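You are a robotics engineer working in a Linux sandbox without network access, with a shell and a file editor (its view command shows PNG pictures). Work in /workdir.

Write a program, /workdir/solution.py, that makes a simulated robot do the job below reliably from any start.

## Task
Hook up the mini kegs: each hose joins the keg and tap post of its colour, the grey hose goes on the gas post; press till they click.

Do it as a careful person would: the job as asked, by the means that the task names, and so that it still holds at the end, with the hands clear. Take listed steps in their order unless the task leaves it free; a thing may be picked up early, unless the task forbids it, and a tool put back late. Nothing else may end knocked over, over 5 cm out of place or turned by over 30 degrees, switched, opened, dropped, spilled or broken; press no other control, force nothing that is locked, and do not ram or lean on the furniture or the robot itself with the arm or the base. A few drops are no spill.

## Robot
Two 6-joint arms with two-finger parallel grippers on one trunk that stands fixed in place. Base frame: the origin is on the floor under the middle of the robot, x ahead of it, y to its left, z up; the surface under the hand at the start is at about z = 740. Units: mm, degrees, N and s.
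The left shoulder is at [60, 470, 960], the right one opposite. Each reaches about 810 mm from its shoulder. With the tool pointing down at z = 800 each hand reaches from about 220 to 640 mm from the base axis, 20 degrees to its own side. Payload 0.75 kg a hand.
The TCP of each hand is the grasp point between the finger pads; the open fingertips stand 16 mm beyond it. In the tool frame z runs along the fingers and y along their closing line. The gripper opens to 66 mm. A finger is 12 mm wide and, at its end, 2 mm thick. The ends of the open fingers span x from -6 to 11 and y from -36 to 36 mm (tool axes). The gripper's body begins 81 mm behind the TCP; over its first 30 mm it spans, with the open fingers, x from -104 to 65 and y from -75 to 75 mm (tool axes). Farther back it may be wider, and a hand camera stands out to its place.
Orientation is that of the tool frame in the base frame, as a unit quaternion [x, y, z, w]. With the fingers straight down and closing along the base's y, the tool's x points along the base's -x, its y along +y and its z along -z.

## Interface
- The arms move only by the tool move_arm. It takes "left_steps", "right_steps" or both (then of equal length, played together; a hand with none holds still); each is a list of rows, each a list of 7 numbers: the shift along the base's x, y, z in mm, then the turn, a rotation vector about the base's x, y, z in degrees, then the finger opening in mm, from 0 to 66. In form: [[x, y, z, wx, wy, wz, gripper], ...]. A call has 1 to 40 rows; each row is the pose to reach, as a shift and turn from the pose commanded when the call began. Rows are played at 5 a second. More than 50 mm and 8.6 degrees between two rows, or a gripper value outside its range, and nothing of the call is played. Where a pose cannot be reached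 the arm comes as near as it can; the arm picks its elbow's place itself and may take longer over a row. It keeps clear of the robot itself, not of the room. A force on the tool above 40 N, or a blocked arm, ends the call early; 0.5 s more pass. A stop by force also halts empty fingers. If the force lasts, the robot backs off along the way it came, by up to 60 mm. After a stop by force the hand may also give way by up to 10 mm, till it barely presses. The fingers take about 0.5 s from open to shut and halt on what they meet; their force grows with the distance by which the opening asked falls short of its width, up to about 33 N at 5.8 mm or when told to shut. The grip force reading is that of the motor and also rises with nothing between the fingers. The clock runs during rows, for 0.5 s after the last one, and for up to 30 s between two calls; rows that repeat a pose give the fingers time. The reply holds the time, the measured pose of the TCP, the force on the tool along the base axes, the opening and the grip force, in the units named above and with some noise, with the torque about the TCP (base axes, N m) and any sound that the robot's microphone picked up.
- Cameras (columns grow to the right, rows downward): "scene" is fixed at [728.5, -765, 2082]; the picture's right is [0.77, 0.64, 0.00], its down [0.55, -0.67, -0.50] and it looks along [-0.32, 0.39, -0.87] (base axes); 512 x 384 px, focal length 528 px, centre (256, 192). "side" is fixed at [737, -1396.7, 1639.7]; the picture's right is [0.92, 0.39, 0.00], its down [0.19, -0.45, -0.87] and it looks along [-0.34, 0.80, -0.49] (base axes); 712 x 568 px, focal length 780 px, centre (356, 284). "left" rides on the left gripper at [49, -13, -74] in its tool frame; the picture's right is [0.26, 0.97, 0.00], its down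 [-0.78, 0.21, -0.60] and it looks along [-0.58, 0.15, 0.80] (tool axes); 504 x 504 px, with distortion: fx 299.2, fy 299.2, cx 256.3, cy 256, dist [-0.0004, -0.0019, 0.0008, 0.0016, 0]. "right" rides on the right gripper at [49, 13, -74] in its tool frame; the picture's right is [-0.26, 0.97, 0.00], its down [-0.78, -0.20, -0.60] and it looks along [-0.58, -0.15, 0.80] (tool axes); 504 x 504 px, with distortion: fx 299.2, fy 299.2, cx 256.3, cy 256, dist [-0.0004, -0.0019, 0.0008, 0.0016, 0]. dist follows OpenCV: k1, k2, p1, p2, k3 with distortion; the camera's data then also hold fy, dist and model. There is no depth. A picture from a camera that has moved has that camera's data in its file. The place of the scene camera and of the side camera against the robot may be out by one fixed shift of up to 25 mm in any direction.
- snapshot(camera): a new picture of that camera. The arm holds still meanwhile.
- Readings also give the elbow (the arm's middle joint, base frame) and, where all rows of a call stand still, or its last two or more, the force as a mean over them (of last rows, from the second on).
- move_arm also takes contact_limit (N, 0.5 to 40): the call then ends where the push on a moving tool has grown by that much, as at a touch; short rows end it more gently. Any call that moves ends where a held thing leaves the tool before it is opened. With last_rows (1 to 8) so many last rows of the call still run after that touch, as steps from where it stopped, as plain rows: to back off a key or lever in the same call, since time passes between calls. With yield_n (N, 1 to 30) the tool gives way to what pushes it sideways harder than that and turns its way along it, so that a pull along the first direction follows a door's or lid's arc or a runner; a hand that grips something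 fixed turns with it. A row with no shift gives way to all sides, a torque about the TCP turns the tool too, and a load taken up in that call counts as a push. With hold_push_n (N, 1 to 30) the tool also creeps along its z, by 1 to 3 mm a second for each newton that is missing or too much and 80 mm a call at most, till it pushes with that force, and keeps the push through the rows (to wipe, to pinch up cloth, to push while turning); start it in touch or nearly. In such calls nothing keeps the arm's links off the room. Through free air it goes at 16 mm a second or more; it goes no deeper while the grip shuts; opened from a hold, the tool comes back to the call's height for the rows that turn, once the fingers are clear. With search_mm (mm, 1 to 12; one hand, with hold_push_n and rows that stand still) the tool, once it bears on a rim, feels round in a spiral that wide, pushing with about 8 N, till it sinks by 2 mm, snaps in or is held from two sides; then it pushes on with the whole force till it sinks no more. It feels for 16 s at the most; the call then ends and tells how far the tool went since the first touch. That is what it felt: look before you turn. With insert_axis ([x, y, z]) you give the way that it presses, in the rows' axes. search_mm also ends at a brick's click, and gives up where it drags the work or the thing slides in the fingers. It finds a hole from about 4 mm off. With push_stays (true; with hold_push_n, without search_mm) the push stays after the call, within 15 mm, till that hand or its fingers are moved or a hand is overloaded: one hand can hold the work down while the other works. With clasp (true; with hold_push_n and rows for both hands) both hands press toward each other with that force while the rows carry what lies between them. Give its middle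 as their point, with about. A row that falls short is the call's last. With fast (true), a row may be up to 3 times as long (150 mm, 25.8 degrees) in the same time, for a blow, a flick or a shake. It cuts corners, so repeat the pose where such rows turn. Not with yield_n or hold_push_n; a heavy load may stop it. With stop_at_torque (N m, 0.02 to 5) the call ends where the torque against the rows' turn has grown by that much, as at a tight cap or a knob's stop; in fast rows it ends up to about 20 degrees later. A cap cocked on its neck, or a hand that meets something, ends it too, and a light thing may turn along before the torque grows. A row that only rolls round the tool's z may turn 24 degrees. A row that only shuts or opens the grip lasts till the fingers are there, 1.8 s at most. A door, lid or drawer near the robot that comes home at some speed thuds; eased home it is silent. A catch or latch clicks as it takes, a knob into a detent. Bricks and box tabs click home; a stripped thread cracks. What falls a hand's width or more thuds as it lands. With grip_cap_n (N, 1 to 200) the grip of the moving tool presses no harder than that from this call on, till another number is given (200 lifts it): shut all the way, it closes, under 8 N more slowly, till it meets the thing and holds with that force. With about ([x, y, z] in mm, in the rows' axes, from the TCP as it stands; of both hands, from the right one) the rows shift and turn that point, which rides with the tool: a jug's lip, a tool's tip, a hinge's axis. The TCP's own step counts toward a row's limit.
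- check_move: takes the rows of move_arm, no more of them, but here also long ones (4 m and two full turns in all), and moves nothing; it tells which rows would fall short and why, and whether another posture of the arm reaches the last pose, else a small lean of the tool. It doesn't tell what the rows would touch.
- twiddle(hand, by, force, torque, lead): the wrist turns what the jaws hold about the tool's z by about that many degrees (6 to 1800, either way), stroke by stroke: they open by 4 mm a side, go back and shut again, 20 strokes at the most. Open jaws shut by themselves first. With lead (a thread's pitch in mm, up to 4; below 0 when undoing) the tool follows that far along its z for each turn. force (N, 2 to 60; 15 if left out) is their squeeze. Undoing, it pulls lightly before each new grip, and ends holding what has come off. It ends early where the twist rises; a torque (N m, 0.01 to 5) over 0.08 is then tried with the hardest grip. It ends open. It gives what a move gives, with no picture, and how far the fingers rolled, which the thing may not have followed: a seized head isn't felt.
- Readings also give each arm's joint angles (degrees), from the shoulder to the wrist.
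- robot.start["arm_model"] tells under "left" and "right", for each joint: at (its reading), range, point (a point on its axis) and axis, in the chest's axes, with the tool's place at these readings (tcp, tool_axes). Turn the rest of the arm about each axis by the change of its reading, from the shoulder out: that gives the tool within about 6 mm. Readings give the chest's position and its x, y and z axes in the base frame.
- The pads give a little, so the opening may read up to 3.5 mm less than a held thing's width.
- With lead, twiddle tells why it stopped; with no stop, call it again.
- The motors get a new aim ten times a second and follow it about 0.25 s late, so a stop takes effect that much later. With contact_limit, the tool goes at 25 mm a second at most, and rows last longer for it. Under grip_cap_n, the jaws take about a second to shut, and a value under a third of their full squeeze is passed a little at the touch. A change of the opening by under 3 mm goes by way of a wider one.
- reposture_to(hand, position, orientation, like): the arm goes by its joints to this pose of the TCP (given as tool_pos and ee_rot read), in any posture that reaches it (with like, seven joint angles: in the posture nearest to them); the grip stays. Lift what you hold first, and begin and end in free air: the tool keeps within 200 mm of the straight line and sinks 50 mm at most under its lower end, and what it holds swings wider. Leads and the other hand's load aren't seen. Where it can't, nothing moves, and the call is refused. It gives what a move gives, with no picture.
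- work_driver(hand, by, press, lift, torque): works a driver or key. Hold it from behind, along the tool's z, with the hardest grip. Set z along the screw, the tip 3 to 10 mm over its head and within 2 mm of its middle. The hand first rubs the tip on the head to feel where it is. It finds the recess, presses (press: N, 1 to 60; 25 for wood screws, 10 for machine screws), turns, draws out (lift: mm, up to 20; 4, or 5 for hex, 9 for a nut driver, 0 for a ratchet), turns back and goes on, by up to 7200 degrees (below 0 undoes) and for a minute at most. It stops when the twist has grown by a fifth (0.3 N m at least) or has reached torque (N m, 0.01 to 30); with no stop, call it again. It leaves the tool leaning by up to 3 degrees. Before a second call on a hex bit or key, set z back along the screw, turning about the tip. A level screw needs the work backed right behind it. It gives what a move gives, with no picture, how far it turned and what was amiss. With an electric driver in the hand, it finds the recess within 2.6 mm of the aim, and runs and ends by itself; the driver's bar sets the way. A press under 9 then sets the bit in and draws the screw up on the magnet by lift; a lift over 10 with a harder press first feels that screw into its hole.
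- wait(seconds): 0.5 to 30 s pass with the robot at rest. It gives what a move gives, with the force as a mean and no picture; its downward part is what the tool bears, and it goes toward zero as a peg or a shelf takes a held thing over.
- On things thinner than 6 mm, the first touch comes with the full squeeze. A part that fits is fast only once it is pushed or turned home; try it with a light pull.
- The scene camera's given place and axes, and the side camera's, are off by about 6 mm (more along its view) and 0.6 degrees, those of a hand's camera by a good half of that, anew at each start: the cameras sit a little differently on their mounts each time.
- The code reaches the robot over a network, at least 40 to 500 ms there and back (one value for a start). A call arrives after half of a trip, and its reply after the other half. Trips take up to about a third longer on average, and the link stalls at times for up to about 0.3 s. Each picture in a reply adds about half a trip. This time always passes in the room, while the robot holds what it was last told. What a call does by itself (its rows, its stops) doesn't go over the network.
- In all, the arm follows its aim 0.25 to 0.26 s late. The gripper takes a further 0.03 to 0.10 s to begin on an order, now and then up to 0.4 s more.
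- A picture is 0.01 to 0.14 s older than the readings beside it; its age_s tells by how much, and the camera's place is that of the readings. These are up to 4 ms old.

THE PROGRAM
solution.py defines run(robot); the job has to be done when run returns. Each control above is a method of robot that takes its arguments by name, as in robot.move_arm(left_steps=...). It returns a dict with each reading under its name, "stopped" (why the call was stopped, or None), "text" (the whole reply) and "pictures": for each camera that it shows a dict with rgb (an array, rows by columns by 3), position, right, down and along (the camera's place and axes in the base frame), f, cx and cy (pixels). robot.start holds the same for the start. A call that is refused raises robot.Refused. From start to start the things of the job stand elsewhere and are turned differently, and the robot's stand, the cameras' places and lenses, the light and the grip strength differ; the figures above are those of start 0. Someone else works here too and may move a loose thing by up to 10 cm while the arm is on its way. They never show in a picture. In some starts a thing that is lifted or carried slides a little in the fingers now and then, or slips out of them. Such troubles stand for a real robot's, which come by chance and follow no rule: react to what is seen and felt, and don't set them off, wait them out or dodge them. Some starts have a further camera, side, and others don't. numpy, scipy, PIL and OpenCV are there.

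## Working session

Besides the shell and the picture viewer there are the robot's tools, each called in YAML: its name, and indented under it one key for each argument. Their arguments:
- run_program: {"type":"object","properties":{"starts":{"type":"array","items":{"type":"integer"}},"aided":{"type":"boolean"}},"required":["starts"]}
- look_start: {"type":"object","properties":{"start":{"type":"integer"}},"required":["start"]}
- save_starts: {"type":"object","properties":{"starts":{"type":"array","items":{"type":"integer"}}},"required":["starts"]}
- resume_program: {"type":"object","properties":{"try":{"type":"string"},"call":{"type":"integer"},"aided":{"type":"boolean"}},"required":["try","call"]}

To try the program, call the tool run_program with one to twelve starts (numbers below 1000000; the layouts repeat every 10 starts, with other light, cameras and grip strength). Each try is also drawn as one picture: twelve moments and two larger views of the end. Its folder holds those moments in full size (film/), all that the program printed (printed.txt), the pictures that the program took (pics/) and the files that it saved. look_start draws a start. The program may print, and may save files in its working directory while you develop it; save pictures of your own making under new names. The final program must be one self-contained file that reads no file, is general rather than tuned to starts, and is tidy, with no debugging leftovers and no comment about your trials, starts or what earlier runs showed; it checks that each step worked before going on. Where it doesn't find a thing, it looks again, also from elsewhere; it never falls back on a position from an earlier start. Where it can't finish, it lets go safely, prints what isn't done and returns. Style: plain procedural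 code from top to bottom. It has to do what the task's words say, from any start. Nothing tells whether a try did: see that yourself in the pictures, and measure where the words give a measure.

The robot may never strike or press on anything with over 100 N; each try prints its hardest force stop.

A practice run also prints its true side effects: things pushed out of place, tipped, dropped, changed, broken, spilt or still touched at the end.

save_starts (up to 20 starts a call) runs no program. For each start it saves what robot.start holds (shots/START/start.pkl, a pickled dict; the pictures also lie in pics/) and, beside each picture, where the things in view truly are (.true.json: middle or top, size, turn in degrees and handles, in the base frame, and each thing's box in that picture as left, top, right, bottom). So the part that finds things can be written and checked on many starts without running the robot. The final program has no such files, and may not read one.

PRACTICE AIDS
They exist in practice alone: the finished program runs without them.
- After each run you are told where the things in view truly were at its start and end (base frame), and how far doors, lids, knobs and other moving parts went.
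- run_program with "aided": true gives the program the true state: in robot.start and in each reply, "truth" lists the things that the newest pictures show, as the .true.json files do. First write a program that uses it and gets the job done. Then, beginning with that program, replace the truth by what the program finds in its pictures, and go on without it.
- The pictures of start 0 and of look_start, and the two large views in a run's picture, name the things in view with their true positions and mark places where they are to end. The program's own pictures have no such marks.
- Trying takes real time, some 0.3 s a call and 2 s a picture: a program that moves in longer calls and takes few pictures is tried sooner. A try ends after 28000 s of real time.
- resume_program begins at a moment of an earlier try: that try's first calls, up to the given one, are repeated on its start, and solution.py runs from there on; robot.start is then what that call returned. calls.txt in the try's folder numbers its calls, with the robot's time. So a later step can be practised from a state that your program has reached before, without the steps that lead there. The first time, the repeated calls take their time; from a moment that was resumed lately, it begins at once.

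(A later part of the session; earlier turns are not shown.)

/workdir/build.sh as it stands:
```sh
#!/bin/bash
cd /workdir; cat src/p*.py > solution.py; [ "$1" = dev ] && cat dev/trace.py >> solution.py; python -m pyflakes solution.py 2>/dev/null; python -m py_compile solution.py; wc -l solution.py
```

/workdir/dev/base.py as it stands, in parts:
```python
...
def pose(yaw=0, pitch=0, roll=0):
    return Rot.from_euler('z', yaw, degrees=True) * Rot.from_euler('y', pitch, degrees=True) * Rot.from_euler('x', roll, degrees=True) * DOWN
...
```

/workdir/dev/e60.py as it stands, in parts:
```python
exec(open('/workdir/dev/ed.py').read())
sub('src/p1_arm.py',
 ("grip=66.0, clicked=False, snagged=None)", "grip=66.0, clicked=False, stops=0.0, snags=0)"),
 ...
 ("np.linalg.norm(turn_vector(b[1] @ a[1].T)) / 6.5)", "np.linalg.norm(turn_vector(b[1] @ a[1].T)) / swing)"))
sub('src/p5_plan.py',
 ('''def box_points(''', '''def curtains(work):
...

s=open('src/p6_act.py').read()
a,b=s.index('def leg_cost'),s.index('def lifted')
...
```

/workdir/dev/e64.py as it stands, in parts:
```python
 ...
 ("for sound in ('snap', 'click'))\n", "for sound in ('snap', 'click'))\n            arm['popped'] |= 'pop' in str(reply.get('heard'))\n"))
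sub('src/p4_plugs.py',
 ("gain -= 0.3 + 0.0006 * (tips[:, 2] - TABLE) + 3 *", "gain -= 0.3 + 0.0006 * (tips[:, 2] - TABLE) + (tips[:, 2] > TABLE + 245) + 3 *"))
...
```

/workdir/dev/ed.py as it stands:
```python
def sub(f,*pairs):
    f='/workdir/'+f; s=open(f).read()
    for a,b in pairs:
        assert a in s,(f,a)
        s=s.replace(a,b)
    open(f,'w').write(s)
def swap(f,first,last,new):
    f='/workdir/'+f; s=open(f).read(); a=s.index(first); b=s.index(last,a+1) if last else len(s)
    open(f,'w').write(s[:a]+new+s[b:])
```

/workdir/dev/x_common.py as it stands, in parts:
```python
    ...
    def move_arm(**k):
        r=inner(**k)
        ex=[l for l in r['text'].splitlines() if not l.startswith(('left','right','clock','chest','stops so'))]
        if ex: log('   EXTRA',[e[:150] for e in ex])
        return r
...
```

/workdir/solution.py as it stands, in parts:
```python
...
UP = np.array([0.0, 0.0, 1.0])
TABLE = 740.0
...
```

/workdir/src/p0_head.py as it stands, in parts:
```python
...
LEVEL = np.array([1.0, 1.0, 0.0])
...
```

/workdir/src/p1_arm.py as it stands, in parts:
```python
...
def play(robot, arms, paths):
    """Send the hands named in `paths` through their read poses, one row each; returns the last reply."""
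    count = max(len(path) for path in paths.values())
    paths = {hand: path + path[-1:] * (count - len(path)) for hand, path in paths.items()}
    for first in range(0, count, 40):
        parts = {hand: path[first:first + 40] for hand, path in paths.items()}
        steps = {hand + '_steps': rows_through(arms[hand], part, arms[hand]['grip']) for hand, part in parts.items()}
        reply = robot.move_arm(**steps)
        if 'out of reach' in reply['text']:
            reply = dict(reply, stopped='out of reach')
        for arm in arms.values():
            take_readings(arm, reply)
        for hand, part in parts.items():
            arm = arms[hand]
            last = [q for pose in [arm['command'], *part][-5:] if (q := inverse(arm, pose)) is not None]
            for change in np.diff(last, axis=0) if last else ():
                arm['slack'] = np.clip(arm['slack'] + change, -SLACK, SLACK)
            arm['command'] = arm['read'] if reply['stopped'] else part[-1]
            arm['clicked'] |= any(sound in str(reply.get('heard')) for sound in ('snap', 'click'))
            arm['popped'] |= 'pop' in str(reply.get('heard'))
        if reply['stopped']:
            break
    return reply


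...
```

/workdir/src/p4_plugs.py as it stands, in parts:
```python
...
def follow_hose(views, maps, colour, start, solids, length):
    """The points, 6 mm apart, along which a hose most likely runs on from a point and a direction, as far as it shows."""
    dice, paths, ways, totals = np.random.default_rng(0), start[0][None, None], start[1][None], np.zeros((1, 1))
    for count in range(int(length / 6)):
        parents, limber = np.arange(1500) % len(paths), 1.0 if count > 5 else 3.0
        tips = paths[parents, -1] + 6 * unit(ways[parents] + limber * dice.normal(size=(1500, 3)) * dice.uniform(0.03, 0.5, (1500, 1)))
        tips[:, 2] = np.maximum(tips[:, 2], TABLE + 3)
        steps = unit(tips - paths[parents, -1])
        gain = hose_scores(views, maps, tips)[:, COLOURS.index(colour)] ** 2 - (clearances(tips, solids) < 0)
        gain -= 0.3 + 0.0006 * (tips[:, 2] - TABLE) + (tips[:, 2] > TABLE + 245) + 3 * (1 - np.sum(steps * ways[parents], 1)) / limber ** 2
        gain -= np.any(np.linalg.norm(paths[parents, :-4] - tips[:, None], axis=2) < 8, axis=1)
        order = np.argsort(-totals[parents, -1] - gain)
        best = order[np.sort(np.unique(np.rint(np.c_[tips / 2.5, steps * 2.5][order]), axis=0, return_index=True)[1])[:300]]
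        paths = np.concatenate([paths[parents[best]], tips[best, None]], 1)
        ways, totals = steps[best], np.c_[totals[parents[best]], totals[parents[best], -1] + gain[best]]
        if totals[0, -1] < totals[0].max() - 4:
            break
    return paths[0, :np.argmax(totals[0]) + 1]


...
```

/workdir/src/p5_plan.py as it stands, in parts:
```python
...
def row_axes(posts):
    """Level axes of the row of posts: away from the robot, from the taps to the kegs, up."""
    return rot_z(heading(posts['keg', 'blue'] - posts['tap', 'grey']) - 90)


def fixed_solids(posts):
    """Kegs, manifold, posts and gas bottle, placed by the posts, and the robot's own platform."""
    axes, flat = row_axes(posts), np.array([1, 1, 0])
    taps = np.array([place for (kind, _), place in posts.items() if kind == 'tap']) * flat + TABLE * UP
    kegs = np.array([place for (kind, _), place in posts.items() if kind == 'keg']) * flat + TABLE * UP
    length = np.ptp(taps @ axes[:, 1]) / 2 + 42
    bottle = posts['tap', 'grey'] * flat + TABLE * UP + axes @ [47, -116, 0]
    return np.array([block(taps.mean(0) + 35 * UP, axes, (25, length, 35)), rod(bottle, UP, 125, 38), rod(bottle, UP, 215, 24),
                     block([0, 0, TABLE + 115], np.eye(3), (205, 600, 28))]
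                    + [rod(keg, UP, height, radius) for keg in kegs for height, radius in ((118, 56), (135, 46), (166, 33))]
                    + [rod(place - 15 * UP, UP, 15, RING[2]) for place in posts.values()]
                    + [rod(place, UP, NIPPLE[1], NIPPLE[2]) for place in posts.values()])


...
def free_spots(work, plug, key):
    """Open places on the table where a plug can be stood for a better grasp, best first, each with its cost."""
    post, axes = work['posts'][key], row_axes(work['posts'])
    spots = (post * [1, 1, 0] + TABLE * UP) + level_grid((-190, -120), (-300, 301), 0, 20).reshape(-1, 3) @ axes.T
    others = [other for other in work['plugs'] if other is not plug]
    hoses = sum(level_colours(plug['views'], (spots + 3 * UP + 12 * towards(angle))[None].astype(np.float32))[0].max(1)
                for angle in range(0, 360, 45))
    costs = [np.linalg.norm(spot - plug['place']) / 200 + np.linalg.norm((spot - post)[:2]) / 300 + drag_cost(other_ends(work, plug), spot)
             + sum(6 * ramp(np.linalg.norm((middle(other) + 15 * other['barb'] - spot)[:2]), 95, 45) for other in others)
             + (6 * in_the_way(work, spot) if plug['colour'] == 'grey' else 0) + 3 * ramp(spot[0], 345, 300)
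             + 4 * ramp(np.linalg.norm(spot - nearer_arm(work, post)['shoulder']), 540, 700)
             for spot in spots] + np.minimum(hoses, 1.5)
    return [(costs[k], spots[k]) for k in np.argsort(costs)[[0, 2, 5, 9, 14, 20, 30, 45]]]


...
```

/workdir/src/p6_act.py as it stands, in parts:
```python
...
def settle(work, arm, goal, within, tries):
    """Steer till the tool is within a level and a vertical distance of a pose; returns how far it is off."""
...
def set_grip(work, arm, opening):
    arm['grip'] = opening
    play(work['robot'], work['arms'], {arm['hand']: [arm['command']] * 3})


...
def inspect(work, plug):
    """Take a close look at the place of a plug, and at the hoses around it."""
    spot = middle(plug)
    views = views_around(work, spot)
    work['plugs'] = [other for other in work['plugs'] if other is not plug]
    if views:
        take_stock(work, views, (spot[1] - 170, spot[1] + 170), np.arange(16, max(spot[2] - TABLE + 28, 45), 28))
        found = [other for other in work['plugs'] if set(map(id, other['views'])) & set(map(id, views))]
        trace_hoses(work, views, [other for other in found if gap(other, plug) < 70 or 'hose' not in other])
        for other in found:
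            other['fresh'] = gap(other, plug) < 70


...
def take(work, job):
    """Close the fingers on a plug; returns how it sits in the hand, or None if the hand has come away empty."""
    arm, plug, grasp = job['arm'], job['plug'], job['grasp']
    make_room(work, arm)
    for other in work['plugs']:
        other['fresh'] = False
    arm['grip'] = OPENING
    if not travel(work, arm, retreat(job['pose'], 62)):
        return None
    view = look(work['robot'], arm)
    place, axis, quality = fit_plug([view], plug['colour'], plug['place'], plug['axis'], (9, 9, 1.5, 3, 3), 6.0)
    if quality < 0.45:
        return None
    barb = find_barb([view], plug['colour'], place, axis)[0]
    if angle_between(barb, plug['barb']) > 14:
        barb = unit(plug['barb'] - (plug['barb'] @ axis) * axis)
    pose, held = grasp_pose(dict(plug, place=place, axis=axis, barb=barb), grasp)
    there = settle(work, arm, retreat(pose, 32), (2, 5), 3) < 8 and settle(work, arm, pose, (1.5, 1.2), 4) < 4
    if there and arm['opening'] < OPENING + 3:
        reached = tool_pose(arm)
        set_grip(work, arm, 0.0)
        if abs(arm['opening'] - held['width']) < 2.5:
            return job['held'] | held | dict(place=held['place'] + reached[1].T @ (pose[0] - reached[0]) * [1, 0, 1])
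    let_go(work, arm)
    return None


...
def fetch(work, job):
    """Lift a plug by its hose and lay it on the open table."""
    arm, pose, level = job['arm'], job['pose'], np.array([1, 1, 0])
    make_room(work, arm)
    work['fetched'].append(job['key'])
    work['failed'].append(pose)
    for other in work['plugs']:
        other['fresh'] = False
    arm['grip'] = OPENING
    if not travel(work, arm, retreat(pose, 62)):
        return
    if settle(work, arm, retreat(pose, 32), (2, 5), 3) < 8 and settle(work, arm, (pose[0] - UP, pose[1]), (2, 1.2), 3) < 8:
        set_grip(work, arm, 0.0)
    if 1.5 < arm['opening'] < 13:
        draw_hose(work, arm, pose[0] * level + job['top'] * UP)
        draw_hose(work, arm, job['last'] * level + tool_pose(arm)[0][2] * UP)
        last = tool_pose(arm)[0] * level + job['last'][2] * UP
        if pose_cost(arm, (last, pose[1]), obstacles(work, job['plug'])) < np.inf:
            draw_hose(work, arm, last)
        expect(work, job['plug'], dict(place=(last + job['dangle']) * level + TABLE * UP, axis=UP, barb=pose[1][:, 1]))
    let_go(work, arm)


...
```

```bash
cd /workdir; python - <<'E'
import sys,re,glob; sys.path.insert(0,'dev')
from ed import *
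sub('src/p1_arm.py',("""        reply = robot.move_arm(**steps)
""","""        try:
            reply = robot.move_arm(**steps)
        except robot.Refused:
            reply = dict(robot.wait(seconds=0.5), stopped='refused')
"""))
sub('src/p6_act.py',("""    arm['grip'] = opening
    play(""","""    arm['grip'] = opening
    return play("""),
("""    arm, pose, level = job['arm'], job['pose'], np.array([1, 1, 0])""","""    arm, pose = job['arm'], job['pose']"""),
("* level +","* LEVEL +"),
("""        set_grip(work, arm, 0.0)
    if 1.5 < arm""","""        if set_grip(work, arm, 0.0)['stopped']:
            settle(work, arm, (pose[0] + 2 * UP, pose[1]), (2, 1.2), 2)
            set_grip(work, arm, 0.0)
    if 1.5 < arm"""),
("max(spot[2] - TABLE + 28, 45)","max(spot[2] - TABLE + 40, 45)"))
sub('src/p5_plan.py',("axes, flat = row_axes(posts), np.array([1, 1, 0])","axes = row_axes(posts)"),("* flat +","* LEVEL +"))
sub('src/p4_plugs.py',("""        gain -= 0.3 + 0.0006 * (tips[:, 2] - TABLE) + (tips[:, 2] > TABLE + 245) + 3 * (1 - np.sum(steps * ways[parents], 1)) / limber ** 2
""","""        gain -= 0.3 + 0.0006 * (tips[:, 2] - TABLE) + (tips[:, 2] - TABLE > np.clip(tips[:, 0] - 150, 110, 245))
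        gain -= 3 * (1 - np.sum(steps * ways[parents], 1)) / limber ** 2
"""))
for f in glob.glob('src/p*.py'):
    s=open(f).read(); open(f,'w').write(s.replace('* [1, 1, 0]','* LEVEL'))
E
./build.sh; awk 'length>130' solution.py | wc -l;  awk 'length>120' solution.py | wc -l; cat > dev/lint.py <<'E'
import ast,builtins
src=open('/workdir/solution.py').read(); t=ast.parse(src)
loads=[n.id for n in ast.walk(t) if isinstance(n,ast.Name) and isinstance(n.ctx,ast.Load)]
top=set()
for n in t.body:
    if isinstance(n,ast.FunctionDef):
        if n.name in top: print('dup',n.name)
        top.add(n.name)
    elif isinstance(n,ast.Assign): top|={x.id for x in ast.walk(n) if isinstance(x,ast.Name) and isinstance(x.ctx,ast.Store)}
    elif isinstance(n,(ast.Import,ast.ImportFrom)): top|={a.asname or a.name for a in n.names}
print('unused top',[x for x in top if x not in loads and x!='run'])
for f in [n for n in t.body if isinstance(n,ast.FunctionDef)]:
    st={x.id for x in ast.walk(f) if isinstance(x,ast.Name) and isinstance(x.ctx,ast.Store)}|{a.arg for a in ast.walk(f) if isinstance(a,ast.arg)}|{x.name for x in ast.walk(f) if isinstance(x,ast.FunctionDef) and x is not f}
    ld={x.id for x in ast.walk(f) if isinstance(x,ast.Name) and isinstance(x.ctx,ast.Load)}
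    u=st-ld-{'_'}; und=ld-st-top-set(dir(builtins)); sh=st&top
    if u or und or sh: print(f.name,'unused',u,'undefined',und,'shadows',sh)
E
python dev/lint.py; for f in src/p*.py; do awk -v f=$f 'length>130 {print f":"FNR": "$0}' $f; done
```

```text
2028 solution.py
31
89
unused top []
inverse unused set() undefined set() shadows {'spin'}
play unused set() undefined set() shadows {'part'}
straight unused set() undefined set() shadows {'shift'}
finger_lines unused set() undefined set() shadows {'run'}
fit_mount unused set() undefined set() shadows {'run'}
rims unused set() undefined set() shadows {'part'}
outline_edges unused set() undefined set() shadows {'part'}
fit_outlines unused set() undefined set() shadows {'part'}
fit_post unused {'view', 'part'} undefined set() shadows {'part'}
part_pattern unused set() undefined set() shadows {'middle', 'part'}
plug_scores unused set() undefined set() shadows {'part'}
hunt unused set() undefined set() shadows {'shift'}
fit_plug unused set() undefined set() shadows {'part'}
fit_in_hand unused set() undefined set() shadows {'slide'}
hose_maps unused set() undefined set() shadows {'part'}
hose_scores unused set() undefined set() shadows {'part'}
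put_down unused set() undefined set() shadows {'part'}
sight_post unused set() undefined set() shadows {'part'}
twist unused set() undefined set() shadows {'part'}
src/p2_calib.py:120:     corners = np.array([[(-1.7 - 0.349 * back, 0.1 + 0.094 * back, 16 - back), (8.2 + 0.199 * back, 0.1 + 0.094 * back, 16 - back),
src/p2_calib.py:121:                          (8.2 + 0.199 * back, 1.85 + 0.444 * back, 16 - back), (-1.7 - 0.349 * back, 1.85 + 0.444 * back, 16 - back)]
src/p2_calib.py:157:     wood = np.concatenate([sample(view['rgb'], project(view, level_grid((240, 430), (-500, 500), TABLE, 9))).reshape(-1, 3) for view in views])
src/p3_find.py:22:         yellow = ramp(golden - 1.6 * warm, 0.06, 0.18) * ramp(golden - 0.2 * bleached, 0.22, 0.38) * ramp(warm, -0.15, -0.05) * lit
src/p3_find.py:128:             edges += [(view, part, zoom, *outline_edges(view, colour, *now, part, hiders(view, *now, part), round(1.5 + width * zoom)))
src/p4_plugs.py:164:     return dict(colour=colour, place=place, axis=axis, barb=find_barb(views, colour, place, axis)[0], views=views, merit=likeness * quality)
src/p4_plugs.py:208:             cv2.fillConvexPoly(clear, cv2.convexHull(project(view, rims(plug['place'], plug['axis'], part, 0.5)).astype(np.int32)), 0)
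src/p4_plugs.py:232:         tips = paths[parents, -1] + 6 * unit(ways[parents] + limber * dice.normal(size=(1500, 3)) * dice.uniform(0.03, 0.5, (1500, 1)))
src/p5_plan.py:67:     corners = np.array([finger_corners(side, opening, length)[1] for side in (-1, 1) for length in (0, 5, 11, 18, 26, 36, 48, 62, 78)])
src/p5_plan.py:142:     return sum(2.0 + 2 * (np.trace(pose[1].T @ axes) > 2.8) for place, axes in work['failed'] if np.linalg.norm(pose[0] - place) < 25)
src/p5_plan.py:199:     ends, ahead = work['posts'][key] + np.array([50 * towards(azimuth), 55 * towards(azimuth + lead)]), row_axes(work['posts'])[:, 0]
src/p5_plan.py:265:                                + sum(0.3 * covering(work, plug, loose, spot) for spot in hoses) + drag_cost(ends, work['posts'][key])
src/p5_plan.py:287:     costs = [np.linalg.norm(spot - plug['place']) / 200 + np.linalg.norm((spot - post)[:2]) / 300 + drag_cost(other_ends(work, plug), spot)
src/p5_plan.py:350:                         others = np.delete(hose_scores(plug['views'], maps, pose[0] + beside @ axes.T), COLOURS.index(plug['colour']), 1)
src/p5_plan.py:363:         wanted = max(place[2], plug['place'][2] + 40) - 2 * dangle[2] + 60 * ramp(plug['place'][0] - work['posts'][key][0], -70, -20)
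src/p5_plan.py:369:                 if total < limit and (total := total + max(pose_cost(arm, (stop, axes), work['fixed']) for stop in [*way, last])) < limit:
src/p5_plan.py:420:         shape = np.vstack([rims(plug['place'], plug['axis'], COLLAR)[::5], rims(plug['place'], plug['axis'], BODY)[::5], plug['hose'][:1]])
src/p6_act.py:9:     """The cost of a move by the joints: its length, and how far it nears things, sweeps low, or stretches or wraps a held hose."""
src/p6_act.py:22:             cost += np.max(np.linalg.norm((points - shapes[k])[:, :2], axis=1) * (clearances(points, around['curtains']) < 0)) / 60
src/p6_act.py:42:     around = dict(solids=obstacles(work), curtains=curtains(work), snags=work['snags'][-3:], ends=other_ends(work, held) if held else [])
src/p6_act.py:146:     play(work['robot'], work['arms'], {arm['hand']: straight(arm['command'], back, 20.0) + straight(back, retreat(back, 70), 20.0)})
src/p6_act.py:164:     found = [next((other for other in known if other['colour'] == plug['colour'] and gap(plug, other) < 6), {}) | plug | dict(fresh=False)
src/p6_act.py:168:             and (plug['fresh'] or len(seeing(views, middle(plug))) < 2 or not y_range[0] + 30 < plug['place'][1] < y_range[1] - 30)]
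src/p6_act.py:181:     work['plugs'].append(dict(colour=plug['colour'], place=left['place'], axis=left['axis'], barb=left['barb'], views=[], fresh=False))
src/p6_act.py:189:         plug.update(hose=hose, lead=bearings(plug, hose)[:11][-1], cloud=hose_cloud(views, maps, middle(plug), work['fixed']), fresh=True)
src/p6_act.py:259:             starts, views = [((outlet, axes @ [-0.6, 0, -0.8]), GAS_HOSE_LENGTH)], views + views_around(work, outlet + axes @ [-30, 10, -70])
src/p6_act.py:262:             yield dict(colour=colour, place=hose[0] - 22 * UP, axis=UP, hose=hose, hidden=max(length - 6 * len(hose), 0), views=views)
src/p6_act.py:313:         pose = best_stand(work, arm, held, plug, key, spots[attempt:])[1] or (spot + 45 * UP, leaning(heading(spot - arm['shoulder']), 0))
src/p6_act.py:437:         place, axis, quality = fit_plug([look(work['robot'], arm)], plug['colour'], plug['place'] + rise * UP, UP, (9, 9, 3, 6, 6), 6.0)
src/p6_act.py:475:     return plug['place'][2] - post[2] < 11 and gap(plug, dict(place=post + 5 * UP, axis=UP)) < 11 and angle_between(plug['axis'], UP) < 13
src/p6_act.py:594:     """A plug that has come off its post counts as loose again, as does one that will not click and sits badly or has failed before."""
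```

```bash
cd /workdir && ./build.sh && python dev/lint.py; wc -l src/p*.py; for f in src/p*.py; do awk -v f=$f 'length>130 {print f":"FNR": "$0}' $f; done
```

```text
2028 solution.py
unused top []
inverse unused set() undefined set() shadows {'spin'}
play unused set() undefined set() shadows {'part'}
straight unused set() undefined set() shadows {'shift'}
finger_lines unused set() undefined set() shadows {'run'}
fit_mount unused set() undefined set() shadows {'run'}
rims unused set() undefined set() shadows {'part'}
outline_edges unused set() undefined set() shadows {'part'}
fit_outlines unused set() undefined set() shadows {'part'}
fit_post unused {'view', 'part'} undefined set() shadows {'part'}
part_pattern unused set() undefined set() shadows {'part', 'middle'}
plug_scores unused set() undefined set() shadows {'part'}
hunt unused set() undefined set() shadows {'shift'}
fit_plug unused set() undefined set() shadows {'part'}
fit_in_hand unused set() undefined set() shadows {'slide'}
hose_maps unused set() undefined set() shadows {'part'}
hose_scores unused set() undefined set() shadows {'part'}
put_down unused set() undefined set() shadows {'part'}
sight_post unused set() undefined set() shadows {'part'}
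twist unused set() undefined set() shadows {'part'}
    63 src/p0_head.py
   169 src/p1_arm.py
   202 src/p2_calib.py
   171 src/p3_find.py
   260 src/p4_plugs.py
   476 src/p5_plan.py
   687 src/p6_act.py
  2028 total
src/p2_calib.py:120:     corners = np.array([[(-1.7 - 0.349 * back, 0.1 + 0.094 * back, 16 - back), (8.2 + 0.199 * back, 0.1 + 0.094 * back, 16 - back),
src/p2_calib.py:121:                          (8.2 + 0.199 * back, 1.85 + 0.444 * back, 16 - back), (-1.7 - 0.349 * back, 1.85 + 0.444 * back, 16 - back)]
src/p2_calib.py:157:     wood = np.concatenate([sample(view['rgb'], project(view, level_grid((240, 430), (-500, 500), TABLE, 9))).reshape(-1, 3) for view in views])
src/p3_find.py:22:         yellow = ramp(golden - 1.6 * warm, 0.06, 0.18) * ramp(golden - 0.2 * bleached, 0.22, 0.38) * ramp(warm, -0.15, -0.05) * lit
src/p3_find.py:128:             edges += [(view, part, zoom, *outline_edges(view, colour, *now, part, hiders(view, *now, part), round(1.5 + width * zoom)))
src/p4_plugs.py:164:     return dict(colour=colour, place=place, axis=axis, barb=find_barb(views, colour, place, axis)[0], views=views, merit=likeness * quality)
src/p4_plugs.py:208:             cv2.fillConvexPoly(clear, cv2.convexHull(project(view, rims(plug['place'], plug['axis'], part, 0.5)).astype(np.int32)), 0)
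src/p4_plugs.py:232:         tips = paths[parents, -1] + 6 * unit(ways[parents] + limber * dice.normal(size=(1500, 3)) * dice.uniform(0.03, 0.5, (1500, 1)))
src/p5_plan.py:67:     corners = np.array([finger_corners(side, opening, length)[1] for side in (-1, 1) for length in (0, 5, 11, 18, 26, 36, 48, 62, 78)])
src/p5_plan.py:142:     return sum(2.0 + 2 * (np.trace(pose[1].T @ axes) > 2.8) for place, axes in work['failed'] if np.linalg.norm(pose[0] - place) < 25)
src/p5_plan.py:199:     ends, ahead = work['posts'][key] + np.array([50 * towards(azimuth), 55 * towards(azimuth + lead)]), row_axes(work['posts'])[:, 0]
src/p5_plan.py:265:                                + sum(0.3 * covering(work, plug, loose, spot) for spot in hoses) + drag_cost(ends, work['posts'][key])
src/p5_plan.py:287:     costs = [np.linalg.norm(spot - plug['place']) / 200 + np.linalg.norm((spot - post)[:2]) / 300 + drag_cost(other_ends(work, plug), spot)
src/p5_plan.py:350:                         others = np.delete(hose_scores(plug['views'], maps, pose[0] + beside @ axes.T), COLOURS.index(plug['colour']), 1)
src/p5_plan.py:363:         wanted = max(place[2], plug['place'][2] + 40) - 2 * dangle[2] + 60 * ramp(plug['place'][0] - work['posts'][key][0], -70, -20)
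src/p5_plan.py:369:                 if total < limit and (total := total + max(pose_cost(arm, (stop, axes), work['fixed']) for stop in [*way, last])) < limit:
src/p5_plan.py:420:         shape = np.vstack([rims(plug['place'], plug['axis'], COLLAR)[::5], rims(plug['place'], plug['axis'], BODY)[::5], plug['hose'][:1]])
src/p6_act.py:9:     """The cost of a move by the joints: its length, and how far it nears things, sweeps low, or stretches or wraps a held hose."""
src/p6_act.py:22:             cost += np.max(np.linalg.norm((points - shapes[k])[:, :2], axis=1) * (clearances(points, around['curtains']) < 0)) / 60
src/p6_act.py:42:     around = dict(solids=obstacles(work), curtains=curtains(work), snags=work['snags'][-3:], ends=other_ends(work, held) if held else [])
src/p6_act.py:146:     play(work['robot'], work['arms'], {arm['hand']: straight(arm['command'], back, 20.0) + straight(back, retreat(back, 70), 20.0)})
src/p6_act.py:164:     found = [next((other for other in known if other['colour'] == plug['colour'] and gap(plug, other) < 6), {}) | plug | dict(fresh=False)
src/p6_act.py:168:             and (plug['fresh'] or len(seeing(views, middle(plug))) < 2 or not y_range[0] + 30 < plug['place'][1] < y_range[1] - 30)]
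src/p6_act.py:181:     work['plugs'].append(dict(colour=plug['colour'], place=left['place'], axis=left['axis'], barb=left['barb'], views=[], fresh=False))
src/p6_act.py:189:         plug.update(hose=hose, lead=bearings(plug, hose)[:11][-1], cloud=hose_cloud(views, maps, middle(plug), work['fixed']), fresh=True)
src/p6_act.py:259:             starts, views = [((outlet, axes @ [-0.6, 0, -0.8]), GAS_HOSE_LENGTH)], views + views_around(work, outlet + axes @ [-30, 10, -70])
src/p6_act.py:262:             yield dict(colour=colour, place=hose[0] - 22 * UP, axis=UP, hose=hose, hidden=max(length - 6 * len(hose), 0), views=views)
src/p6_act.py:313:         pose = best_stand(work, arm, held, plug, key, spots[attempt:])[1] or (spot + 45 * UP, leaning(heading(spot - arm['shoulder']), 0))
src/p6_act.py:437:         place, axis, quality = fit_plug([look(work['robot'], arm)], plug['colour'], plug['place'] + rise * UP, UP, (9, 9, 3, 6, 6), 6.0)
src/p6_act.py:475:     return plug['place'][2] - post[2] < 11 and gap(plug, dict(place=post + 5 * UP, axis=UP)) < 11 and angle_between(plug['axis'], UP) < 13
src/p6_act.py:594:     """A plug that has come off its post counts as loose again, as does one that will not click and sits badly or has failed before."""
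```

```bash
cd /workdir && cat src/p0_head.py src/p1_arm.py
```

```text
"""Hook up the mini kegs: press each hose's plugs onto the posts of its colour.

Units are mm, degrees and N. A pose is a pair (position, rotation matrix) in the base frame.
"Read" poses are what the motors report; "true" poses are corrected by the calibration.
"""
import cv2
import numpy as np
from scipy.spatial.transform import Rotation

HANDS = ('left', 'right')
UP = np.array([0.0, 0.0, 1.0])
LEVEL = np.array([1.0, 1.0, 0.0])
TABLE = 740.0


# ---------------------------------------------------------------- geometry

def unit(v):
    return v / np.linalg.norm(v, axis=-1, keepdims=True)


def wrap(angle):
    return (angle + 180.0) % 360.0 - 180.0


def ramp(value, low, high):
    return np.clip((value - low) / (high - low), 0, 1)


def heading(v):
    return np.degrees(np.arctan2(v[1], v[0]))


def towards(angle):
    return np.array([np.cos(np.radians(angle)), np.sin(np.radians(angle)), 0.0])


def angle_between(a, b):
    return np.degrees(np.arccos(np.clip(unit(a) @ unit(b), -1, 1)))


def rot_z(angle):
    c, s = np.cos(np.radians(angle)), np.sin(np.radians(angle))
    return np.array([[c, -s, 0], [s, c, 0], [0, 0, 1]])


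def rot_y(angle):
    c, s = np.cos(np.radians(angle)), np.sin(np.radians(angle))
    return np.array([[c, 0, s], [0, 1, 0], [-s, 0, c]])


def turn(vector):
    return cv2.Rodrigues(np.radians(np.asarray(vector, float)))[0]


def turn_vector(matrix):
    return Rotation.from_matrix(matrix).as_rotvec(degrees=True)


def leaning(azimuth, lean):
    """Tool axes with the fingers pointing down and, by `lean`, towards `azimuth`."""
    return rot_z(azimuth) @ rot_y(180.0 - lean)


# ---------------------------------------------------------------- the arms

JOINTS = [0, 1, 3, 4, 5, 6]
# How far each joint's command runs ahead before friction lets the joint follow.
SLACK = np.array([0.12, 0.7, 0.22, 0.2, 0.15, 0.1])
STIFFNESS = np.array([5.0, 5.0, 5.5, 1.5, 1.5, 1.5])  # N m per degree


def make_arm(start, hand):
    """Link lengths, camera mount and running state of one arm."""
    model = start['arm_model'][hand]
    points, joints = np.array(model['point']), np.array(model['at'])[JOINTS]
    sign = np.sign(model['axis'][0][2])
    upper = points[3] - points[1]
    arm = dict(hand=hand, sign=sign, shoulder=points[1] + start['chest position'],
               upper=np.linalg.norm(upper), fore=np.linalg.norm(points[5] - points[3]),
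               tool=np.linalg.norm(model['tcp'] - points[5]),
               crank=np.degrees(np.arctan2(upper @ towards(sign * joints[0]), upper[2])) - joints[1],
               limits=np.array(model['range'])[JOINTS], error=np.zeros(12), slack=np.zeros(6), gain=np.ones(3),
               grip=66.0, clicked=False, popped=False, stops=0.0, snags=0)
    take_readings(arm, start)
    arm['command'] = arm['read']
    picture, axes = start['pictures'][hand], np.array(model['tool_axes']).T
    arm['mount'] = (axes.T @ (picture['position'] - arm['read'][0]), square(axes.T @ picture_axes(picture)))
    return arm


def square(matrix):
    u, _, v = np.linalg.svd(matrix)
    return u @ v


def picture_axes(picture):
    return square(np.array([picture['right'], picture['down'], picture['along']]).T)


def take_readings(arm, reply):
    hand = arm['hand']
    arm['read'] = (np.array(reply[hand + '_tool_pos'], float), Rotation.from_quat(reply[hand + '_ee_rot']).as_matrix())
    arm['joints'] = np.array(reply[hand + '_joint angles'])[JOINTS]
    arm['force'] = np.array(reply[hand + '_contact_force'], float)
    arm['opening'] = reply[hand + '_opening']


def forward(arm, q):
    """Tool pose at the joint angles q."""
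    sign = arm['sign']
    base = rot_z(sign * q[0])
    fore = base @ rot_y(q[1] + q[2])
    axes = fore @ rot_z(sign * q[3]) @ rot_y(q[4]) @ rot_z(sign * q[5])
    elbow = arm['shoulder'] + arm['upper'] * (base @ rot_y(q[1] + arm['crank']))[:, 2]
    return elbow + arm['fore'] * fore[:, 2] + arm['tool'] * axes[:, 2], axes


def inverse(arm, pose):
    """Joint angles for a tool pose, with the elbow up and the wrist bent down; None where the arm is too short."""
    sign, upper, fore = arm['sign'], arm['upper'], arm['fore']
    wrist = pose[0] - arm['tool'] * pose[1][:, 2] - arm['shoulder']
    span = np.linalg.norm(wrist)
    if not 100 < span < upper + fore - 1:
        return None
    elbow = np.degrees(np.arccos((span ** 2 - upper ** 2 - fore ** 2) / (2 * upper * fore)))
    rise = np.degrees(np.arctan2(np.hypot(*wrist[:2]), wrist[2])
                      - np.arccos((span ** 2 + upper ** 2 - fore ** 2) / (2 * span * upper)))
    rest = (rot_z(heading(wrist)) @ rot_y(rise + elbow)).T @ pose[1]
    roll, pitch = heading(rest[:, 2]), np.degrees(np.arccos(np.clip(rest[2, 2], -1, 1)))
    spin = heading([-rest[2, 0], rest[2, 1]])
    return np.array([sign * heading(wrist), rise - arm['crank'], elbow + arm['crank'], sign * roll, pitch, sign * spin])


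def corrected(arm, pose, q, error=None):
    """The true tool pose that belongs to a read pose taken at about the joint angles q."""
    error = arm['error'] if error is None else error
    (p0, r0), (p1, r1) = forward(arm, q), forward(arm, q + error[:6])
    change = r1 @ r0.T
    return p1 + change @ (pose[0] - p0), change @ pose[1]


def tool_pose(arm):
    return corrected(arm, arm['read'], arm['joints'])


def joints_for(arm, pose):
    """Joint readings that bring the tool truly to a pose, or None if it is not well within reach."""
    q = inverse(arm, pose)
    if q is None:
        return None
    q = q - arm['error'][:6]
    inside = np.all(q > arm['limits'][:, 0] + 4) and np.all(q < arm['limits'][:, 1] - 4)
    return q if inside and q[2] > arm['crank'] + 16 and q[4] > 14 else None


def rows_through(arm, poses, grip):
    here = arm['command']
    return [[*map(float, p - here[0]), *map(float, turn_vector(r @ here[1].T)), float(grip)] for p, r in poses]


def play(robot, arms, paths):
    """Send the hands named in `paths` through their read poses, one row each; returns the last reply."""
    count = max(len(path) for path in paths.values())
    paths = {hand: path + path[-1:] * (count - len(path)) for hand, path in paths.items()}
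    for first in range(0, count, 40):
        parts = {hand: path[first:first + 40] for hand, path in paths.items()}
        steps = {hand + '_steps': rows_through(arms[hand], part, arms[hand]['grip']) for hand, part in parts.items()}
        try:
            reply = robot.move_arm(**steps)
        except robot.Refused:
            reply = dict(robot.wait(seconds=0.5), stopped='refused')
        if 'out of reach' in reply['text']:
            reply = dict(reply, stopped='out of reach')
        for arm in arms.values():
            take_readings(arm, reply)
        for hand, part in parts.items():
            arm = arms[hand]
            last = [q for pose in [arm['command'], *part][-5:] if (q := inverse(arm, pose)) is not None]
            for change in np.diff(last, axis=0) if last else ():
                arm['slack'] = np.clip(arm['slack'] + change, -SLACK, SLACK)
            arm['command'] = arm['read'] if reply['stopped'] else part[-1]
            arm['clicked'] |= any(sound in str(reply.get('heard')) for sound in ('snap', 'click'))
            arm['popped'] |= 'pop' in str(reply.get('heard'))
        if reply['stopped']:
            break
    return reply


def straight(first, last, step=30.0):
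    """Poses along a straight line, without the first."""
    shift, change = last[0] - first[0], turn_vector(last[1] @ first[1].T)
    count = int(max(1, np.ceil(np.linalg.norm(shift) / step), np.ceil(np.linalg.norm(change) / 8.2)))
    return [(first[0] + shift * k / count, turn(change * k / count) @ first[1]) for k in range(1, count + 1)]


def by_joints(arm, goals, step=35.0):
    """Read poses that take the arm through the joint angles in `goals`, the more slowly the more often it has been stopped."""
    step = max(step / (1 + 0.7 * arm['stops']), 8.0)
    first, swing = inverse(arm, arm['command']), min(6.5, step / 3.5)
    first = arm['joints'] if first is None else first
    path = [arm['command']]
    for begin, goal in zip([first, *goals], goals):
        knots = path[-1:] + [forward(arm, q) for q in np.linspace(begin, goal, 61)[1:]]
        cost = np.cumsum([max(np.linalg.norm(b[0] - a[0]) / step, np.linalg.norm(turn_vector(b[1] @ a[1].T)) / swing)
                          for a, b in zip(knots, knots[1:])])
        count = int(np.ceil(cost[-1] + 1e-6))
        for k in range(1, count + 1):
            path += straight(path[-1], knots[1 + min(59, np.searchsorted(cost, cost[-1] * k / count))], 45.0)
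        path += path[-1:]
    return path[1:]


def steer(robot, arms, arm, goal, step=10.0):
    """One move to a true pose near by, which allows for the arm's sag and for the slack in its joints."""
    wanted, now, aim = (inverse(arm, pose) for pose in (goal, arm['read'], arm['command']))
    if wanted is None:
        return None
    wanted = wanted - arm['error'][:6]
    now, aim = (arm['joints'] if q is None else q for q in (now, aim))
    change = wanted - now
    take_up = (np.sign(change) * SLACK - arm['slack']) * ramp(np.abs(change), 0.03, 0.15)
    return play(robot, arms, {arm['hand']: straight(arm['command'], forward(arm, aim + change + take_up), step)})


def deflection(arm, point, force):
    """How far beyond their places the joints must be commanded to exert a force at a point of the tool."""
    place, axes = forward(arm, arm['joints'])
    local = axes.T @ (point - tool_pose(arm)[0])
    moved = [forward(arm, arm['joints'] + change) for change in np.eye(6) * np.degrees(1e-4)]
    levers = np.array([p + r @ local - place - axes @ local for p, r in moved]) * 10
    return levers @ force / STIFFNESS
```

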